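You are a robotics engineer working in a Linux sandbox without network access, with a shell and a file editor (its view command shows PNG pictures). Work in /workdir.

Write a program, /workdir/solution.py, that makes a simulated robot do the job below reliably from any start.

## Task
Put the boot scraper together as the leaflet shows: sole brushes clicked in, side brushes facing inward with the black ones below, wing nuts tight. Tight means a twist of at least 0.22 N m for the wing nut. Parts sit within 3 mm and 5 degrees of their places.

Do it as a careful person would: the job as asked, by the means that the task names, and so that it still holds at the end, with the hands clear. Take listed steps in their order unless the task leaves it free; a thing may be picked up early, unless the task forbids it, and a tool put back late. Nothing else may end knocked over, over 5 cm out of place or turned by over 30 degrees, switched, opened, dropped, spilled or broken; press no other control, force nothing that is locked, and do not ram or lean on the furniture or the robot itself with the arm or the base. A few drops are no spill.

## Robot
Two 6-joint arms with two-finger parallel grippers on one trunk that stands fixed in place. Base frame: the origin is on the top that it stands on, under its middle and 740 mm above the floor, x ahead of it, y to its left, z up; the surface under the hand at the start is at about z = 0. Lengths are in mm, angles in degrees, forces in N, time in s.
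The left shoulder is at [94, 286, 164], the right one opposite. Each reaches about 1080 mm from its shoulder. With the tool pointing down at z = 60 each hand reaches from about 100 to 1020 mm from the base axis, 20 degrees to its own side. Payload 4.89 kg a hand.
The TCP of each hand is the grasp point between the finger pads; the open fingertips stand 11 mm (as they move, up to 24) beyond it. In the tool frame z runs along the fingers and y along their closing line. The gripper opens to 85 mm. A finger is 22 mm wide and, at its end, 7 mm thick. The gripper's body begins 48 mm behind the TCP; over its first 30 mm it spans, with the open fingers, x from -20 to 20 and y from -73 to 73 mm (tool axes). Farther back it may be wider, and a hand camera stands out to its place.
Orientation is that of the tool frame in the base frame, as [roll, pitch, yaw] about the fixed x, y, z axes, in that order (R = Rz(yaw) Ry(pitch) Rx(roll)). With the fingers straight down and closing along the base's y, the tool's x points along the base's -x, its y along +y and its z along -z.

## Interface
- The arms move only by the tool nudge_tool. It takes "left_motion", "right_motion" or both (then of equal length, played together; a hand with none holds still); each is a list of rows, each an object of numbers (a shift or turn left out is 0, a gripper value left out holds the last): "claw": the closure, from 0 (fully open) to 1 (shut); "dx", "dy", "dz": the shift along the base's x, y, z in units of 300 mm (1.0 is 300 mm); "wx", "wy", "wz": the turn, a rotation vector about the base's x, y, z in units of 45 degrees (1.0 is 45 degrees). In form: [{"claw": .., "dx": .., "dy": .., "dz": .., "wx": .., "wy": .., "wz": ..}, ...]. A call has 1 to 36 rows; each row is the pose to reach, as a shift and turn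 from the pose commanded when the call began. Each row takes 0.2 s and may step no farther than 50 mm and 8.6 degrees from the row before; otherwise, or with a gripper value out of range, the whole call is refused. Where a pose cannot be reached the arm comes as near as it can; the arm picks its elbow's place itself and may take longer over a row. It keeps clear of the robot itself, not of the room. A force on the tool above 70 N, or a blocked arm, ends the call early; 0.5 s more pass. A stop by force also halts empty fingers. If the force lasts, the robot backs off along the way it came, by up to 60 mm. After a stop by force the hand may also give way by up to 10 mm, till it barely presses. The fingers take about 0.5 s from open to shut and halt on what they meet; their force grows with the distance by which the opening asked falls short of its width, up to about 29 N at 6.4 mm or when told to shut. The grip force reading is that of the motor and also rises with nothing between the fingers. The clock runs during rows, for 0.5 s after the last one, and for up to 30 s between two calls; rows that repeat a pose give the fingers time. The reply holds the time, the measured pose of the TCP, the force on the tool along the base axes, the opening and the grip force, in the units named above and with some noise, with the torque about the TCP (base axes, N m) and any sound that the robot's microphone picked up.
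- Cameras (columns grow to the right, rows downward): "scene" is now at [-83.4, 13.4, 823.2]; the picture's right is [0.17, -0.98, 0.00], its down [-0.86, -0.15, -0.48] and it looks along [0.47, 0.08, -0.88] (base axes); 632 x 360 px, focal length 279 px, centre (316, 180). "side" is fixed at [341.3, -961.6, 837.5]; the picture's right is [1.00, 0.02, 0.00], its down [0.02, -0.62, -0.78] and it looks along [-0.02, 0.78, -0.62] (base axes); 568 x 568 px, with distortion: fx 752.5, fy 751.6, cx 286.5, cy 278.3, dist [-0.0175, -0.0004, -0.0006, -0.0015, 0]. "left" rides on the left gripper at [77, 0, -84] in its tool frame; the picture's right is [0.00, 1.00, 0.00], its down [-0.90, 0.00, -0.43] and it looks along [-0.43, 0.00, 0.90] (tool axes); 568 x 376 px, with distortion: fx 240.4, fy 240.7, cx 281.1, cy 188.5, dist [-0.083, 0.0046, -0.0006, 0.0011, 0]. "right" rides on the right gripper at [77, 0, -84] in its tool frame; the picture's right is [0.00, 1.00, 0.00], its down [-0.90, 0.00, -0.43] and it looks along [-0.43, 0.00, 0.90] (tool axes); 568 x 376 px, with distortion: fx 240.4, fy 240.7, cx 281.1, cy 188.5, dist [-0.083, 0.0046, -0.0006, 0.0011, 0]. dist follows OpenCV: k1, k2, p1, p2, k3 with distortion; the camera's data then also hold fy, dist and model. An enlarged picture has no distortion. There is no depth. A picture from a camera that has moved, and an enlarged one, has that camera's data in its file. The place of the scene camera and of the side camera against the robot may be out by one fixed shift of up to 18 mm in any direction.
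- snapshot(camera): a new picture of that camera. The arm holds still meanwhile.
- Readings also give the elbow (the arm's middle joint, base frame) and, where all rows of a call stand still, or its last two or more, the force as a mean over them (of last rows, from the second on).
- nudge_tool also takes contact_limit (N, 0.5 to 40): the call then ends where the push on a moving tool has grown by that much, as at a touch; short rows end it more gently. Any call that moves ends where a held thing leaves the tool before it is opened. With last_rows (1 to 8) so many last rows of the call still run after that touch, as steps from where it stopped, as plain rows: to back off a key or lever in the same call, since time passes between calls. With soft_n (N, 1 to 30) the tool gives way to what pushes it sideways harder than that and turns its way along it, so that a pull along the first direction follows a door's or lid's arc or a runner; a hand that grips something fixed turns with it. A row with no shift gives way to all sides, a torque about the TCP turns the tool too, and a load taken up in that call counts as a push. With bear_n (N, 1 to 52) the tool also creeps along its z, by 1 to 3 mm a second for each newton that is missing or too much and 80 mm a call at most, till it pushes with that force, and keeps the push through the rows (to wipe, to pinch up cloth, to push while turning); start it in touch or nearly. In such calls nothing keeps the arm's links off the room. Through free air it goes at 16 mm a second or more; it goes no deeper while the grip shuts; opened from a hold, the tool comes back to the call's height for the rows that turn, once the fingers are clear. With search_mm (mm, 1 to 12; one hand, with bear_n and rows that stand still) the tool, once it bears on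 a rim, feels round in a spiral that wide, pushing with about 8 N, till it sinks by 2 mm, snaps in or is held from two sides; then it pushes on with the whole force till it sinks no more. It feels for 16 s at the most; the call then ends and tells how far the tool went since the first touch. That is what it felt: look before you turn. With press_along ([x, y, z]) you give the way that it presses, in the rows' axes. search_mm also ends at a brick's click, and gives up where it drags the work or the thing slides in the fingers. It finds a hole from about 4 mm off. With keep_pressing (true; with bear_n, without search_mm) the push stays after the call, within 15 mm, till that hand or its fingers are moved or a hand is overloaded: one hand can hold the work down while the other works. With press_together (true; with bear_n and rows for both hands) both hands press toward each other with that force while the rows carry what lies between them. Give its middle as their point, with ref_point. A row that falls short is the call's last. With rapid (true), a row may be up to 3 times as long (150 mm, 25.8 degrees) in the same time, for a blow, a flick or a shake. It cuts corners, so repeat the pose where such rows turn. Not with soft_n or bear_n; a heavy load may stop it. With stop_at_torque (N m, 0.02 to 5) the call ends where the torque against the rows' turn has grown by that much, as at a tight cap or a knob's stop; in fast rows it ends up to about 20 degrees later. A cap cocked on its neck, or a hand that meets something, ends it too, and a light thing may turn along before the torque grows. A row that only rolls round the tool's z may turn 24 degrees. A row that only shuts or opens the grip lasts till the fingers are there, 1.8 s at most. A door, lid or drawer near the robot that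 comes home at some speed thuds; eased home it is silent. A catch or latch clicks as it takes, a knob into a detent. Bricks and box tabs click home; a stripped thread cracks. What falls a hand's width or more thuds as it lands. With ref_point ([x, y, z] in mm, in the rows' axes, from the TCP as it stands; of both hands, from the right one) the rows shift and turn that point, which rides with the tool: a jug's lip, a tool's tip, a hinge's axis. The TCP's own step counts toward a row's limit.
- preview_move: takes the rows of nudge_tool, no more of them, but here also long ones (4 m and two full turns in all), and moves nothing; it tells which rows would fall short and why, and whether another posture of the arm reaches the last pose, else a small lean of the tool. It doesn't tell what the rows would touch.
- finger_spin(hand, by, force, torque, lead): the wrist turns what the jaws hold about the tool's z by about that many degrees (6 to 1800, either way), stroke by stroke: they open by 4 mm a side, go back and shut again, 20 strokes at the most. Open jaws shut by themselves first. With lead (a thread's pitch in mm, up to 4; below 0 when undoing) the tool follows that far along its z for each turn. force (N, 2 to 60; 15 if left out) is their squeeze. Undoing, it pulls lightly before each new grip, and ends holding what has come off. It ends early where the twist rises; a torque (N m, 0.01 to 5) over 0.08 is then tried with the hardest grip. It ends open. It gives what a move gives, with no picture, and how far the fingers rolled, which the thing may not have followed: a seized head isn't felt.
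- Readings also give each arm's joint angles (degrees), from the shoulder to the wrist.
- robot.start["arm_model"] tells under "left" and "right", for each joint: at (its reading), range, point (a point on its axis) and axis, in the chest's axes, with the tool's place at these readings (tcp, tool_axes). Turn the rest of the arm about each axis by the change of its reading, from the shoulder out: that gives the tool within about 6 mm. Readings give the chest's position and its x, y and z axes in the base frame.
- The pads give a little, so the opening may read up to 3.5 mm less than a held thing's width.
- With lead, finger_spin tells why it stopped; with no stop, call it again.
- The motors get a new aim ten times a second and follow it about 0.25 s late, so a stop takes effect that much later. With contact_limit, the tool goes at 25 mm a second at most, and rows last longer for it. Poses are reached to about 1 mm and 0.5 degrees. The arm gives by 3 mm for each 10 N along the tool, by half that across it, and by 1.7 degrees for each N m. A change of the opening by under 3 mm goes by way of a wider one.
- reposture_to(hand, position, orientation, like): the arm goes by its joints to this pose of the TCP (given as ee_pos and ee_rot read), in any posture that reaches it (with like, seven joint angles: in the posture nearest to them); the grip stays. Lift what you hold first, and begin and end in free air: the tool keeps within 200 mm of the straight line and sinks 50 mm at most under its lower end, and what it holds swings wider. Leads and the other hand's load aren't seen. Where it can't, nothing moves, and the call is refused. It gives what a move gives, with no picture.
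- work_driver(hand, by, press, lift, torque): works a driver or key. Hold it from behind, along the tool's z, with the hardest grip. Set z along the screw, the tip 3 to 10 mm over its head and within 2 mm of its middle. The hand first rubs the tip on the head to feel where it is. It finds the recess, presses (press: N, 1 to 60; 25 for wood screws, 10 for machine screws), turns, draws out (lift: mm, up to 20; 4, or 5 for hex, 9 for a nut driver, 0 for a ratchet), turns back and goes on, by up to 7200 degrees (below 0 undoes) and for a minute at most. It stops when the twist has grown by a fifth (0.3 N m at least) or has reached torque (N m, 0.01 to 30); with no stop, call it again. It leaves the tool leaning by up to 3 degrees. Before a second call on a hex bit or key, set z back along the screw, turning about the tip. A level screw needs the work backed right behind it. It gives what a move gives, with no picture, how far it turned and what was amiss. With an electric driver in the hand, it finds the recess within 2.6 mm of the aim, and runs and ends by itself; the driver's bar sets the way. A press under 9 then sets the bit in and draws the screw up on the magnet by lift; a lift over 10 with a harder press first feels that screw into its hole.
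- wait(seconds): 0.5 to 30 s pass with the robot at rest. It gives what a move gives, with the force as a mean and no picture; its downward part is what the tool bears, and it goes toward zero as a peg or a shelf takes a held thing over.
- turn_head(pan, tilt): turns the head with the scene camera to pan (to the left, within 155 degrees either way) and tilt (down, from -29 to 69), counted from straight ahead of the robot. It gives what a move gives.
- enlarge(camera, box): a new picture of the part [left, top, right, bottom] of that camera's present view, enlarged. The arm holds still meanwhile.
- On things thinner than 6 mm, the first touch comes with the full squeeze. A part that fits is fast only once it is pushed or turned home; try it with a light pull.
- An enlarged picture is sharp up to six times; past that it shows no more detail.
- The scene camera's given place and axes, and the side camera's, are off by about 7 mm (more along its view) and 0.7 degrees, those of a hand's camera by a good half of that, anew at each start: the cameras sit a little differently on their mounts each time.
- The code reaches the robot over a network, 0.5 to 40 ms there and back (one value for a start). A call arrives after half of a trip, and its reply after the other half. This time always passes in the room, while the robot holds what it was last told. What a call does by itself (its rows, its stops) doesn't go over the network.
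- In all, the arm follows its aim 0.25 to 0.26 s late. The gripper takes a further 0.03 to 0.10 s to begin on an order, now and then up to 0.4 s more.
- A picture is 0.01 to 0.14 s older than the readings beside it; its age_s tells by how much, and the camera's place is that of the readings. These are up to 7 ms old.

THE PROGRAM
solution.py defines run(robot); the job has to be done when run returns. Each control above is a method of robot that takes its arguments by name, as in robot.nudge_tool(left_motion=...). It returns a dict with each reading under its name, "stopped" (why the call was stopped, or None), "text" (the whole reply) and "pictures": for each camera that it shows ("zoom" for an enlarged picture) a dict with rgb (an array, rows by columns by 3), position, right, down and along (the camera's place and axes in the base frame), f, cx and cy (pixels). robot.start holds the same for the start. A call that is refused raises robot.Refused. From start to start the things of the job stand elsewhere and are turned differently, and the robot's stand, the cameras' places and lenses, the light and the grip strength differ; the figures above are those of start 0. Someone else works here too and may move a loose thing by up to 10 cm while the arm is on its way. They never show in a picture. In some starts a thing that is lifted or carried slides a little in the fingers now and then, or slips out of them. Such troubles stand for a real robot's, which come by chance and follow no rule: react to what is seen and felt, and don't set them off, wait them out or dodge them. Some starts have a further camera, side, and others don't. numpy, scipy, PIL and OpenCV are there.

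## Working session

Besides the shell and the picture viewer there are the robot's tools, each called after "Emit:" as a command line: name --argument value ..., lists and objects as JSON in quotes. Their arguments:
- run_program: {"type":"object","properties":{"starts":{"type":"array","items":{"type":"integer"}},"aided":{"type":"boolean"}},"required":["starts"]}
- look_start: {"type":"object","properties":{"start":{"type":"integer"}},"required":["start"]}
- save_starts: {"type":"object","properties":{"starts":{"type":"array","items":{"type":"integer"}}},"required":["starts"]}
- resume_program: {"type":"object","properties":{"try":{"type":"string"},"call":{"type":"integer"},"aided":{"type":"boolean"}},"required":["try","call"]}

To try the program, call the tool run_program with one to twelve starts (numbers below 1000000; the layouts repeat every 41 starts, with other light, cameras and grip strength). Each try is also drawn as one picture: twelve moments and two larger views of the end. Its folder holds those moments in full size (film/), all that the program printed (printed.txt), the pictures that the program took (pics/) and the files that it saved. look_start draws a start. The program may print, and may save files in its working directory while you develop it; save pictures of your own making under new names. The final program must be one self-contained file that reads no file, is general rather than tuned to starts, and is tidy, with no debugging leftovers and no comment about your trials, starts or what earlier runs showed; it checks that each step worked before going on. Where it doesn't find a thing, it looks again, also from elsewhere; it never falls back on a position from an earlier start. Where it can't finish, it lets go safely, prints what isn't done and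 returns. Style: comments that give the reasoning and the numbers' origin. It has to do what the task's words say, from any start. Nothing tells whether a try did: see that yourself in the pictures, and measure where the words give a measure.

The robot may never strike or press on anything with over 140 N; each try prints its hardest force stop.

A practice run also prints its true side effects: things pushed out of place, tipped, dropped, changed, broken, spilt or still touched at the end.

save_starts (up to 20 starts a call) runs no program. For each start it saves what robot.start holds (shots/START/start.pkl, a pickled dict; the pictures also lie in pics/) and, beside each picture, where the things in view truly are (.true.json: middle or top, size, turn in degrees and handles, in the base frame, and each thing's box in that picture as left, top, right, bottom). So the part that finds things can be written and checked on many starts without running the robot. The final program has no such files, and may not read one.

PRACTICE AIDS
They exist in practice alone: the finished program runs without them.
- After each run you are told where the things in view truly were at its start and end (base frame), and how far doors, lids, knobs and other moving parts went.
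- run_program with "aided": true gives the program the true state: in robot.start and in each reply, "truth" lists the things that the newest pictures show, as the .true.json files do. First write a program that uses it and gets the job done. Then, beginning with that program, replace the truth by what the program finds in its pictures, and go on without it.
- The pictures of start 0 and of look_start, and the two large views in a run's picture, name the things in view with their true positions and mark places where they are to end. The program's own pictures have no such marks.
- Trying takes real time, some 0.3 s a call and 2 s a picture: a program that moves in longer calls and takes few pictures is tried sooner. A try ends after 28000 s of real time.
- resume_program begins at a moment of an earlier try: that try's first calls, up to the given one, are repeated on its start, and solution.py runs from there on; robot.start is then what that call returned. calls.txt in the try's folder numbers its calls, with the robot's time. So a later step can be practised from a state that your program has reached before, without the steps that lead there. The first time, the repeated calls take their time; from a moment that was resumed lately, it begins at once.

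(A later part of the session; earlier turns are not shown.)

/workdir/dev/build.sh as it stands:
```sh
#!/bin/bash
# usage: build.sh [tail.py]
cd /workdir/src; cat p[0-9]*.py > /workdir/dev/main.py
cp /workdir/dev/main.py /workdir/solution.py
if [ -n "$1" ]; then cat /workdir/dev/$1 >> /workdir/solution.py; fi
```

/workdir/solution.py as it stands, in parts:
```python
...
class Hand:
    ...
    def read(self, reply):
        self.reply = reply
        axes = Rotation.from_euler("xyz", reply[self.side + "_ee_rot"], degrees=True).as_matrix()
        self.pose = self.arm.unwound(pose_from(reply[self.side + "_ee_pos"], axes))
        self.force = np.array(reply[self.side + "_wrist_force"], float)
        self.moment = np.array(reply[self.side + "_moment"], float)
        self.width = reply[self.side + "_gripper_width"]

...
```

```bash
cd /workdir; cat src/p91_handle.py; cat dev/tail_log.py
```

```text
# ---------------------------------------------------------------- handling parts

def pick_up(grip, part):
    hand, room = grip.hand, grip.hand.room
    hand.travel(at_height(grip.pose(part), TRAVEL_Z), grip.opening)
    if not part.astray:  # such a one has just been looked at
        if not hand.creep(grip.pose(part) + lift(LOOK_RISE)):
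            hand.shunned.append(hand.pose)
            raise PartLost(f"something is in the way over the {part.kind.name}", part)
        seen = inspect(hand, part)
        room.exchange(part, seen)
        part = seen
    pose = grip.pose(part)
    if way_down_gap(hand, pose, grip.opening, room.boxes(without=part))[0] <= 0:
        raise Trouble(f"the {part.kind.name} needs another grip")
    askew = grip.askew or part.astray
    try:
        hand.settle(at_height(pose, min(pose[2] + part.kind.height + 4, TRAVEL_Z)), 1.0)
        if not part.astray:
            hand.settle(pose)
        elif not hand.creep(pose, 4):  # what it lies on is in the way; the tips go deeper as they shut
            hand.follow(hand.pose + lift(1 + fingertip(grip.width) - fingertip(grip.opening)))
        hand.hold(1, 0)
        if hand.width < 4 or (abs(hand.width - grip.width) > 4 and not askew):
            raise Trouble(f"the fingers did not close on the {part.kind.name}")
    except Trouble as trouble:
        hand.shunned.append(pose)
        raise PartLost(str(trouble), part) from trouble
    room.exchange(part)
    # The pads centre the part and line it up; only its place along them is left to chance.
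    along = (hand.pose - pose)[:2] @ heading(part.yaw + grip.local[5]) * heading(grip.local[5])
    hand.grip = replace(grip, local=grip.level + np.r_[along, hand.pose[2] - pose[2], 0, 0, 0], width=hand.width, askew=askew)
    if not (grip.local[3:5].any() or askew or part.kind is SOLE):  # a sole's shadow blurs its ends
        along, across, fit = seen_in_hand(hand)
        if fit > LEAST_FIT[part.kind]:
            hand.grip.shift(along)
            # What shows beside the middle between the pads is an error of the camera's place.
            hand.camera.mount[0] -= 0.5 * np.clip(across, -1, 1)
    hand.lift_out()


def seen_in_hand(hand):
    """Where the carried part shows, against where it is taken to be: along, across, and the fit."""
    part = hand.grip.part(hand.pose)
    seen = measure(hand.zoom(part.corners(8)), part, OUTLINES[part.kind], (5, 3), TURN_REACH[part.kind])
    return np.r_[(seen.xy - part.xy) @ about_z(hand.pose[5])[:2, :2], seen.score]


def put_down(hand, places=None):
    """Puts the carried part on the table, turned up if its grip is made for that.

    If it can, it takes a spot from which the part is well taken up for one of the places.
    """
    room = hand.room
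    places = places or [place for place in room.empty_places() if place.kind is hand.grip.kind.standing]
    for _ in range(3):
        best = replace(hand.grip.righted or hand.grip, width=hand.grip.width)
        for grip, wanted, gap in ((best, places, 12), (best, None, 12), (best, None, 4), (hand.grip, None, GRIP_GAP)):
            if spot := best_spot(grip, wanted, gap):
                break
        else:
            break
        hand.grip, pose = grip, grip.pose(spot)
        hand.travel(at_height(pose, TRAVEL_Z))
        if hand.creep(pose + lift(15), 4):
            hand.follow([pose + lift(height) for height in np.arange(14, -40, -1.5)], contact_limit=3)
        if hand.pose[2] < pose[2] + (45 if hand.grip.askew else 14):  # one held askew may hang low
            hand.sink(pose[2] + 2, 5)
            room.loose.append(replace(spot, score=1.0, astray=hand.grip.askew))
            hand.let_go()
            hand.line(hand.aim - np.r_[20 * tool_axes(hand.aim)[:, 2], 0, 0, 0], step=3)  # a finger may be under it
            hand.rise()
            return
        room.clutter.append(spot.box())
        hand.grip = replace(hand.grip, askew=True)
        hand.rise()
    raise Trouble(f"there is no room to put the {hand.grip.kind.name} down")


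def set_aside(hands, parts, places=None):
    """Moves the part that is easiest to get at to a better spot. Tells if any could be got at."""
    picks = [(grip, part) for part in parts for hand in hands for grip in clear_grips(hand, part, upright=False)[:1]]
    if picks:
        grip, part = min(picks, key=lambda pick: pick[0].cost)
        pick_up(grip, part)
        put_down(grip.hand, places)
    return bool(picks)


def shove(hands, part):
    """Pushes a part with shut fingers to where a grip gets at it. Tells if there was such a way."""
    room = hands[0].room
    for hand, start, end, goal in shoves(hands, part):
        if hand.route(hand.aim, at_height(start, TRAVEL_Z)):
            hand.travel(at_height(start, TRAVEL_Z), 0)
            hand.shunned.append(start)
            if not hand.creep(start, 4):
                hand.follow(hand.pose + lift(2))
            hand.creep(at_height(end, hand.aim[2]), 8)
            room.exchange(part, replace(goal, xy=goal.xy + (hand.pose - end)[:2], astray=True))
            hand.line(hand.pose + 5 * (start - end) / stride(start - end))
            hand.rise()
            return True
    return False


def pull_base(hands):
    """Pulls the base by a stud, as little as will do, if the arms cannot work at all its places."""
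    room = hands[0].room
    base = room.base
    for distance, stud in itertools.product((20, 32, 45, 70, 100), STUDS):
        # A pull straight away from the middle does not turn the base.
        goal = replace(base, xy=base.points([*(distance * stud / norm(stud)), 0])[:2])
        if box_distance(goal.corners(), room.furniture() + room.clutter).min() > 3 and not out_of_reach(hands, goal, 8):
            break
    else:
        raise Trouble("there is no place for the base at which the arms can work")
    swept = [replace(base, xy=xy).box() for xy in np.linspace(base.xy, goal.xy, 4)]
    in_the_way = [part for part in room.loose if box_distance(on_table(part.spine()[:, :2]), swept).min() < part.kind.width / 2 + 5]
    if in_the_way:
        room.clutter += swept
        try:
            if not set_aside(hands, in_the_way):
                raise Trouble("a part that cannot be got at lies in the way of the base")
        finally:
            room.clutter = [shape for shape in room.clutter if shape not in swept]
        return

    # Half way up the stud the fingertips are above the soles, and the palm is above the stud's top.
    stack = [place.z + place.kind.height for place in room.filled if place.kind in (SLEEVE, BLACK, YELLOW)]
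    z = max([50] + stack) + 2 + fingertip(8)
    ways = [(min(way_down_gap(hand, hand.arm.unwound([make_pose(at.points([*stud, 0]), z, yaw) for at in (base, goal)]),
                              30, room.furniture())), hand, yaw) for hand in hands for yaw in ANY_YAW]
    # Best of all, a finger pushes the stud with its face.
    pull = (goal.xy - base.xy) / distance
    gap, hand, yaw = max(ways, key=lambda way: min(way[0], 20) - 8 * abs(pull @ heading(way[2])))
    if gap < GRIP_GAP:
        raise Trouble("the base cannot be got at")
    locate_base(hand, hand.arm.unwound(make_pose(base.points([*stud, 0]), TRAVEL_Z, yaw)))
    if norm(room.base.xy - base.xy) < 5:
        pose = hand.arm.unwound(make_pose(room.base.points([*stud, 0]), z, yaw))
        hand.travel(at_height(pose, TRAVEL_Z), 30)
        hand.settle(at_height(pose, STUD_TOP + 30), 1.0)
        hand.settle(pose)
        hand.hold(1, 0)
        start = hand.pose
        hand.line(start + np.r_[goal.xy - base.xy + 4 * pull, 2, 0, 0, 0], step=2)  # 25 N, under which the arm gives by 4
        hand.aim = hand.pose
        hand.hold(1, 30)
        room.base = replace(room.base, xy=room.base.xy + (hand.pose - start)[:2])
        hand.rise()
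        locate_base(hand, hand.aim)


# ---------------------------------------------------------------- fitting parts

# Height of a part's underside just before it meets the base: fences 19, slots 33, studs 100.4.
ENTRY = {SOLE: 23.0, BAR: 36.0, **dict.fromkeys((SLEEVE, BLACK, YELLOW, NUT), STUD_TOP + 3)}
# A part that shows farther than this from its place in the fingers is gripped anew. Sleeves find their way anyhow.
MOST_SLIDE = {SOLE: 4.0, BAR: 1.2, SLEEVE: 4.0, BLACK: 1.2, YELLOW: 1.2, NUT: 1.8}
PITCH = 1.25  # of the M8 studs
TIGHT = 0.38  # N m; 0.22 is asked, a reading strays by 0.05, and the thread bears 0.9


def line_up(hand, place, yaw):
    """Takes the carried part to just above its place, and returns the pose at which it is home."""
    room = hand.room
    locate_base(hand, at_height(hand.grip.pose(place.on(room.base, yaw)), TRAVEL_Z))
    home = hand.grip.pose(place.on(room.base, yaw))
    if way_down_gap(hand, home, place.kind.opening, room.furniture())[0] <= 0:
        raise Trouble("the base has moved out of this hand's reach")
    if stride(at_height(home, TRAVEL_Z) - hand.aim) > 10:
        hand.travel(at_height(home, TRAVEL_Z))
    entry = lift(ENTRY[place.kind] - place.z)
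    hand.settle(home + entry + lift(6), 1.0)
    along = seen_in_hand(hand)[0]
    if abs(along) > MOST_SLIDE[place.kind]:
        raise Trouble(f"the {place.kind.name} has slid in the fingers")
    if place.kind is SOLE:  # against the dark plate its end shows well, though by half a mm too short
        hand.grip.shift(along + 0.5)
        home = hand.grip.pose(place.on(room.base, yaw))
    hand.settle(home + entry)
    return home


def click_in(hand):
    """A sole brush snaps in under 8 N, or under 16 N if its ramps have to guide it."""
    room, before = hand.room, hand.room.heard
    for force in (2, 5, 10, 16):
        hand.hold(6, bear_n=force)
        heard = room.heard[len(before):]
        if force >= 10 and heard.rfind("snap") > heard.rfind("pop"):
            room.heard = before
            return True
    return False


def slide_in(hand, home):
    """Lowers a long part into its slots or over its studs. Where it catches, it is tried a little aside."""
    way = 1
    for attempt, shift in enumerate([(0, 0), (1, 0), (-1, 0), (0, 1), (0, -1), (2, 0), (-2, 0)]):
        if attempt:
            aside = about_z(home[5])[:2, :2] @ shift * 0.9 * way
            goal = np.r_[home[:2] + aside, hand.pose[2] + 2.5, home[3:]]
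            hand.follow(goal)
            hand.correct(goal)
        # 3 N on one end would turn it in the fingers; the last edge to catch on lies 20 below the first.
        past = max(home[2], home[2] + ENTRY[hand.grip.kind] - hand.grip.part(home).z - 28)
        if hand.sink(past, 2.2) < 3.5 and hand.sink(home[2], 4) < 3.5:
            return True
        if not attempt:  # away from the end that the moment shows to bear
            way = np.sign(hand.moment[:2] @ heading(home[5] + 90)) or 1
    return False


def thread_on(hand):
    """Lowers a sleeve until the gripper's body, 48 behind the TCP, is just over the stud."""
    end = STUD_TOP - 48 + 3
    for width in (2, 3, 4):
        if hand.sink(end, 5) < 2:
            return True
        hand.hold(2, bear_n=5, search_mm=width)
    return hand.sink(end, 5) < 2


def start_nut(hand):
    """Sets the nut on the stud's tip and gives it half a turn, which takes up the thread."""
    hand.hold(10, bear_n=2.5)
    nut = hand.grip.part(hand.pose)
    hand.follow([hand.grip.pose(replace(nut, yaw=nut.yaw - turn)) for turn in np.linspace(0, 178, 24)],
                bear_n=3, stop_at_torque=0.3)
    return hand.tug()


def tighten(hand, first):
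    """Turns the started nut down in strokes of half a turn, each from the pose first, until it is tight."""
    for stroke in range(1, 19):
        start = first - lift(stroke * PITCH / 2)
        hand.hold(1, 50)  # wider than the wings
        hand.roll(start[5] - hand.aim[5])
        hand.settle(start, 0.8)
        hand.hold(1, 0)
        if hand.width < NUT.width - 5:
            raise PartLost("the wing nut is not between the fingers", Thing(NUT, first[:2], 0))
        if hand.roll(-180, PITCH / 2, stop_at_torque=0.2):
            continue
        twists = [0]
        while hand.aim[5] > start[5] - 180:  # at rest the reading is a mean, and a true one
            hand.follow([hand.aim - [0, 0, 0, 0, 0, 5]] * 4)
            twists.append(hand.moment[2])
            if np.mean(twists[-2:]) > TIGHT:
                if stroke < 7:  # it has 6.5 mm to go, which is ten strokes
                    raise Trouble("the wing nut binds before it is down")
                return
    raise Trouble("the wing nut does not get tight")


def fit(hand, place, yaw):
    room, kind = hand.room, place.kind
    home = line_up(hand, place, yaw)
    entry = hand.aim
    if kind is SOLE:
        done = click_in(hand)
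    elif kind is NUT:
        done = start_nut(hand)
    else:
        done = thread_on(hand) if kind is SLEEVE else slide_in(hand, home)
    if not done:
        raise Trouble(f"the {kind.name} did not go home")
    if kind is NUT:
        nut = hand.grip.part(hand.pose)
        first = make_pose(nut.xy, STUD_TOP - 0.9 + hand.grip.local[2], entry[5])
        hand.grip = None
        tighten(hand, first)
        hand.hold(1, 50)
    else:
        hand.let_go()
    room.filled.append(place)
    hand.rise()


def press_on(hands, place):
    """Presses on the part at a place with the fingertips. Tells if it then has its height."""
    room, kind = hands[0].room, place.kind
    gap, hand, yaw = max(((gap, hand, yaw) for hand in hands for yaw, gap in fitting_gaps(hand, place, room.base).items()
                          if (yaw - place.yaws[0]) % 180 == 90 * (kind is SOLE) or kind is SLEEVE), key=lambda way: way[0])
    width = 11 if kind is SLEEVE else 0  # astride the stud
    middle = [0, -13.5 * (kind in (BLACK, YELLOW)), kind.height + fingertip(width)]  # between a side brush's holes

    def on_top():
        top = place.on(room.base).points(middle)
        return hand.arm.unwound(make_pose(top, top[2], room.base.yaw + yaw))

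    locate_base(hand, at_height(on_top(), TRAVEL_Z))
    hand.travel(at_height(on_top(), TRAVEL_Z), width)
    if hand.creep(at_height(on_top(), STUD_TOP + 55), 3):
        hand.correct(at_height(on_top(), STUD_TOP + 55), 1.0)
        hand.creep(on_top() + lift(8), 3)
    if hand.sink(on_top()[2] - 6, 4) < 12 and kind is SOLE:
        hand.hold(6, bear_n=18)
        hand.hold(3, bear_n=4)
    above = hand.pose[2] - on_top()[2]
    hand.rise()
    return abs(above) < (1.5 if kind is SOLE else 3)


def press_home(hands, part):
    """If a part has fallen onto an empty place of its own, presses it home. Tells if that worked."""
    room = hands[0].room
    for place in room.empty_places():
        if part.kind is not NUT and place.holds(part, room.base) and press_on(hands, place):
            room.exchange(part)
            room.filled.append(place)
            return True
    return False


def reseat_soles(hands):
    """Presses the sole brushes in again after one has been heard to pop out."""
    room = hands[0].room
    for place in [place for place in room.filled if place.kind is SOLE]:
        if not press_on(hands, place):
            room.filled.remove(place)
            room.loose.append(replace(place.on(room.base), score=1.0, astray=True))
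    room.heard = ""

import pickle, time, traceback
np.set_printoptions(precision=1,suppress=True,linewidth=200)
OUT=open('log.txt','w',buffering=1); CALLS=open('all.txt','w',buffering=1)
NAMES={'sole brush':SOLE,'scraper bar':BAR,'spacer sleeve':SLEEVE,'stiff side brush':BLACK,'soft side brush':YELLOW,'wing nut':NUT,'scraper base':BASE}
G=dict(n=0,t=0,truth=[],pics=[],tag='',real=time.time())
_print=print
def print(*a):
    if 'trying again' not in a[0]: _print(*a)
def say(*a):
    s='%4d %5.0f '%(G['n'],G['t'])+' '.join(('%.2f'%x if isinstance(x,(float,np.floating)) else str(x)) for x in a); _print(s,file=OUT); _print(s,file=CALLS)
class Spy:
    def __init__(s,robot): s.r=robot; s.start=robot.start; s.Refused=robot.Refused
    def __getattr__(s,n):
        def f(**k):
            r=getattr(s.r,n)(**k); G['n']+=1; G['t']=r.get('time_s',G['t'])
            if n in('snapshot','enlarge'): G['truth']=r.get('truth',[])
            if n=='nudge_tool':
                side='left' if 'left_motion' in k else 'right'; rows=k[side+'_motion']
                heard=[l for l in r['text'].splitlines() if l.startswith('heard')]
                _print('   %d %.1f %s r%d'%(G['n'],G['t'],side[0],len(rows)),{a:b for a,b in k.items() if 'motion' not in a} or '',r[side+'_ee_pos'],r[side+'_ee_rot'],'F',r[side+'_wrist_force'],'M',r[side+'_moment'],'w',r[side+'_gripper_width'],(r['stopped'] or '')[:110],heard or '',file=CALLS)
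                if heard or (r['stopped'] and not re.search('torque grew|as much as was asked',r['stopped'])): say('   !',heard,r['stopped'])
                if 'search_mm' in k: say('   search:',[l for l in r['text'].splitlines() if not re.match('(left|right|time|chest|head)',l)])
            return r
        return f
import re
def true(kind,xy):
    c=[t for t in G['truth'] if NAMES.get(t['name']) is kind.standing]
    if not c: return None
    t=min(c,key=lambda t:norm(np.array(t['centre'])-xy))
    return np.array(t['centre'],float),t['yaw']-(90 if kind.standing in (SOLE,BLACK,YELLOW) else 0),t.get('tilt',0)
def off(thing,yaw):
    t=true(thing.kind,thing.points([0,0,thing.kind.height/2]))
    if t is None: return ''
    return 'true-est %s dz %.1f yaw %.1f tilt %s'%((t[0][:2]-thing.xy)@about_z(yaw)[:2,:2],t[0][2]-thing.z-(50 if thing.kind is BASE else thing.kind.height/2),0 if thing.kind is SLEEVE else wrap(t[1]-thing.yaw,180),t[2])
def pack(p,hand,tag,**k):
    return dict(tag=tag,n=G['n'],side=hand.side,pose=hand.pose,width=hand.width,img=cv2.imencode('.jpg',p.rgb,[cv2.IMWRITE_JPEG_QUALITY,97,cv2.IMWRITE_JPEG_SAMPLING_FACTOR,cv2.IMWRITE_JPEG_SAMPLING_FACTOR_444])[1],hidden=np.packbits(p.hidden),
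      place=p.given_place,axes=p.given_axes,focal=p.focal,centre=p.centre,dist=p.distortion,mount=hand.camera.mount,tint=hand.camera.table_tint,truth=G['truth'],**k)
def nm(k): return ('E.' if k is BAR_ON_END else 'U.' if k in UPSIDE_DOWN.values() else 'L.' if k.tipped_from else '')+k.name
def flat(t): return None if t is None else (nm(t.kind),t.xy,t.yaw,t.z)
def brief(p): return '%s%s (%.0f %.0f z%.0f y%.0f) %.2f'%('*'*p.astray,nm(p.kind)[:8],*p.xy,p.z,p.yaw,p.score)
def _pic(name):
    old=getattr(Hand,name)
    def new(self,*a):
        p=old(self,*a); G['pics'].append(pack(p,self,G['tag'],how=name,base=flat(self.room.base),held=flat(self.grip and self.grip.part(self.pose)),arg=G.get('arg'),filled=len(self.room.filled))); return p
    setattr(Hand,name,new)
_pic('zoom'); _pic('snapshot')
def hook(name,before=None,after=None):
    old=globals()[name]
    def new(*a,**k):
        tag=G['tag']; G['tag']=name
        if before: before(*a,**k)
        try: r=old(*a,**k)
        except Trouble as e:
            if not getattr(e,'said',0): say('TROUBLE in',name,':',e); e.said=1
            raise
        finally: G['tag']=tag
        if after: after(r,*a,**k)
        return r
    globals()[name]=new
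hook('calibrate',after=lambda r,h:say('calibrate',r,h[0].room.base.xy,h[0].room.base.yaw,h[0].room.base.z,off(h[0].room.base,0)))
hook('survey',after=lambda r,h:say('survey',h[0].room.corner,len(h[0].room.clutter),[(p.kind.name[:4],*np.round(p.xy).astype(int).tolist(),round(float(p.score),2)) for p in h[0].room.loose if p.score<SURE_MATCH[p.kind]],len(h[0].room.loose)))
hook('look_down',before=lambda h,xy:G.update(arg=xy))
hook('search',before=lambda h,k,n=None:say('search',k.name,n),after=lambda r,h,k,n=None:say('  known',[brief(p) for p in h[0].room.loose if p.kind.standing is k]))
hook('locate_base',before=lambda h,o:G.update(b=h.room.base),after=lambda r,h,o:say('  base',h.room.base.xy-G['b'].xy,h.room.base.yaw-G['b'].yaw,off(h.room.base,0)))
hook('inspect',before=lambda h,p,**k:G.update(arg=flat(p)),after=lambda r,h,p,**k:say('  inspect',r.xy-p.xy,r.yaw-p.yaw,off(r,h.pose[5])))
hook('seen_in_hand',after=lambda r,h:say('  in hand',np.array2string(r,precision=2),'w',h.width,off(h.grip.part(h.pose),h.pose[5])))
hook('pick_up',before=lambda g,p:say('PICK',g.hand.side,brief(p),'local',g.local,'open',g.opening,'cost',g.cost))
hook('put_down',after=lambda r,h,p=None:say('PUT',brief(h.room.loose[-1])))
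hook('pull_base',before=lambda h:say('PULL',h[0].room.base.xy),after=lambda r,h:say('  pulled',h[0].room.base.xy))
G['states']=[]
def state(H):
    r=H[0].room
    return dict(n=G['n'],corner=r.corner,fixtures=r.fixtures,clutter=list(r.clutter),base=flat(r.base),loose=[flat(p)+(p.score,p.astray) for p in r.loose],foreign=r.foreign,filled=[[i for i,q in enumerate(itertools.chain(*STEPS)) if q==p][0] for p in r.filled],
        hands=[dict(pose=h.pose,aim=h.aim,shunned=list(h.shunned),grip=h.grip and (h.grip.kind.name,h.grip.local,h.grip.opening,h.grip.width)) for h in H])
class Enough(Exception): pass
def count(*a):
    G['troubles']=G.get('troubles',0)+1
    if a: G['states'].append(state(a[0]))
    if G['troubles']>LIMIT: raise Enough()
hook('line_up'); hook('recover',before=count); hook('advance',before=lambda *a: G['t']>MAXT and (G.update(troubles=99),count()))
hook('slide_in',after=lambda r,h,home:say('  slide',r,h.pose[2]-home[2],'calls',G['n']-G['n0'],'xy',(h.pose-home)[:2]@about_z(home[5])[:2,:2]),before=lambda *a:G.update(n0=G['n']))
hook('thread_on',after=lambda r,h:say('  thread',r,h.pose[2],'calls',G['n']-G['n0']),before=lambda *a:G.update(n0=G['n']))
LIMIT=12; MAXT=1900
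hook('click_in',after=lambda r,h:say('  click',r,h.grip.part(h.pose).z-13))
hook('start_nut',after=lambda r,h:say('  start nut',r,h.grip.part(h.pose).z))
hook('tighten',after=lambda r,h,f:say('  tight',(f[2]-h.pose[2])/.625,h.moment[2]))
hook('look_closely',before=lambda h,p:(G.update(arg=flat(p)),say('CLOSE',brief(p))),after=None)
hook('look_at_end',before=lambda h,p:(G.update(arg=flat(p)),say('END?',brief(p))),after=lambda r,h,p:say('  on end',brief(r),r.xy-p.xy,off(r,r.yaw),true(r.kind,np.r_[r.xy,65])))
hook('press_home',after=lambda r,h,p:r and say('PRESSED',brief(p)))
hook('look_round',before=lambda h,k,xy,reach:G.update(arg=np.r_[xy,reach,list(KIT).index(k)],rounds=G.get('rounds',[])+[state(h)]),after=lambda r,h,k,xy,reach:say('  round',xy,reach,[brief(p)+' '+off(p,p.yaw) for p in r[:2]]))
hook('shove',after=lambda r,h,p:say('SHOVE',r,brief(p)))
hook('press_on',after=lambda r,h,p:say('  press',r,p.kind.name,p.xy))
hook('fit',after=lambda r,h,p,y:say('FITTED',p.kind.name,p.xy))
_run=run
def run(robot):
    try: _run(Spy(robot))
    except Enough: say('ENOUGH'); _print('dev limit')
    except BaseException:
        say(traceback.format_exc()); raise
    finally:
        say('END cpu',time.process_time(),'real',time.time()-G['real'],'pics',len(G['pics'])); pickle.dump(G['pics'],open('data.pkl','wb')); pickle.dump(G['states'],open('states.pkl','wb')); pickle.dump(G.get('rounds',[]),open('rounds.pkl','wb'))
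```

```bash
cd /workdir; dev/build.sh tail_log.py; python3 -c "import ast;ast.parse(open('solution.py').read())"; cat dev/tr.sh; ls runs | tail -30
```

```text
#!/bin/bash
# tr.sh RUN [from] [to]: the log without routine lines
awk -v a=${2:-0} -v b=${3:-99999} '$1>=a && $1<=b' /workdir/runs/$1/log.txt | grep -v -E "  base \[|  in hand|  inspect|  click True|  slide True|  thread True|  start nut True|  tight|heard: snap|calibrate|local .* cost .*xx" | sed -E 's/ +/ /g; s/ local .*open/ o/; s/TROUBLE in/T/; s/true-est/t-e/; s/A force.*//' | awk '!/PICK/ || /\*/ || 1' | cut -c1-${W:-150}
021_start7
021_start8
022_start0
022_start1
022_start10
022_start11
022_start13
022_start2
022_start4
022_start6
022_start8
022_start9
023_start41
023_start42
023_start44
023_start45
023_start46
023_start47
023_start48
023_start49
023_start50
023_start52
023_start53
023_start54
024_start44
024_start45
024_start46
024_start53
024_start54
024_start57
```

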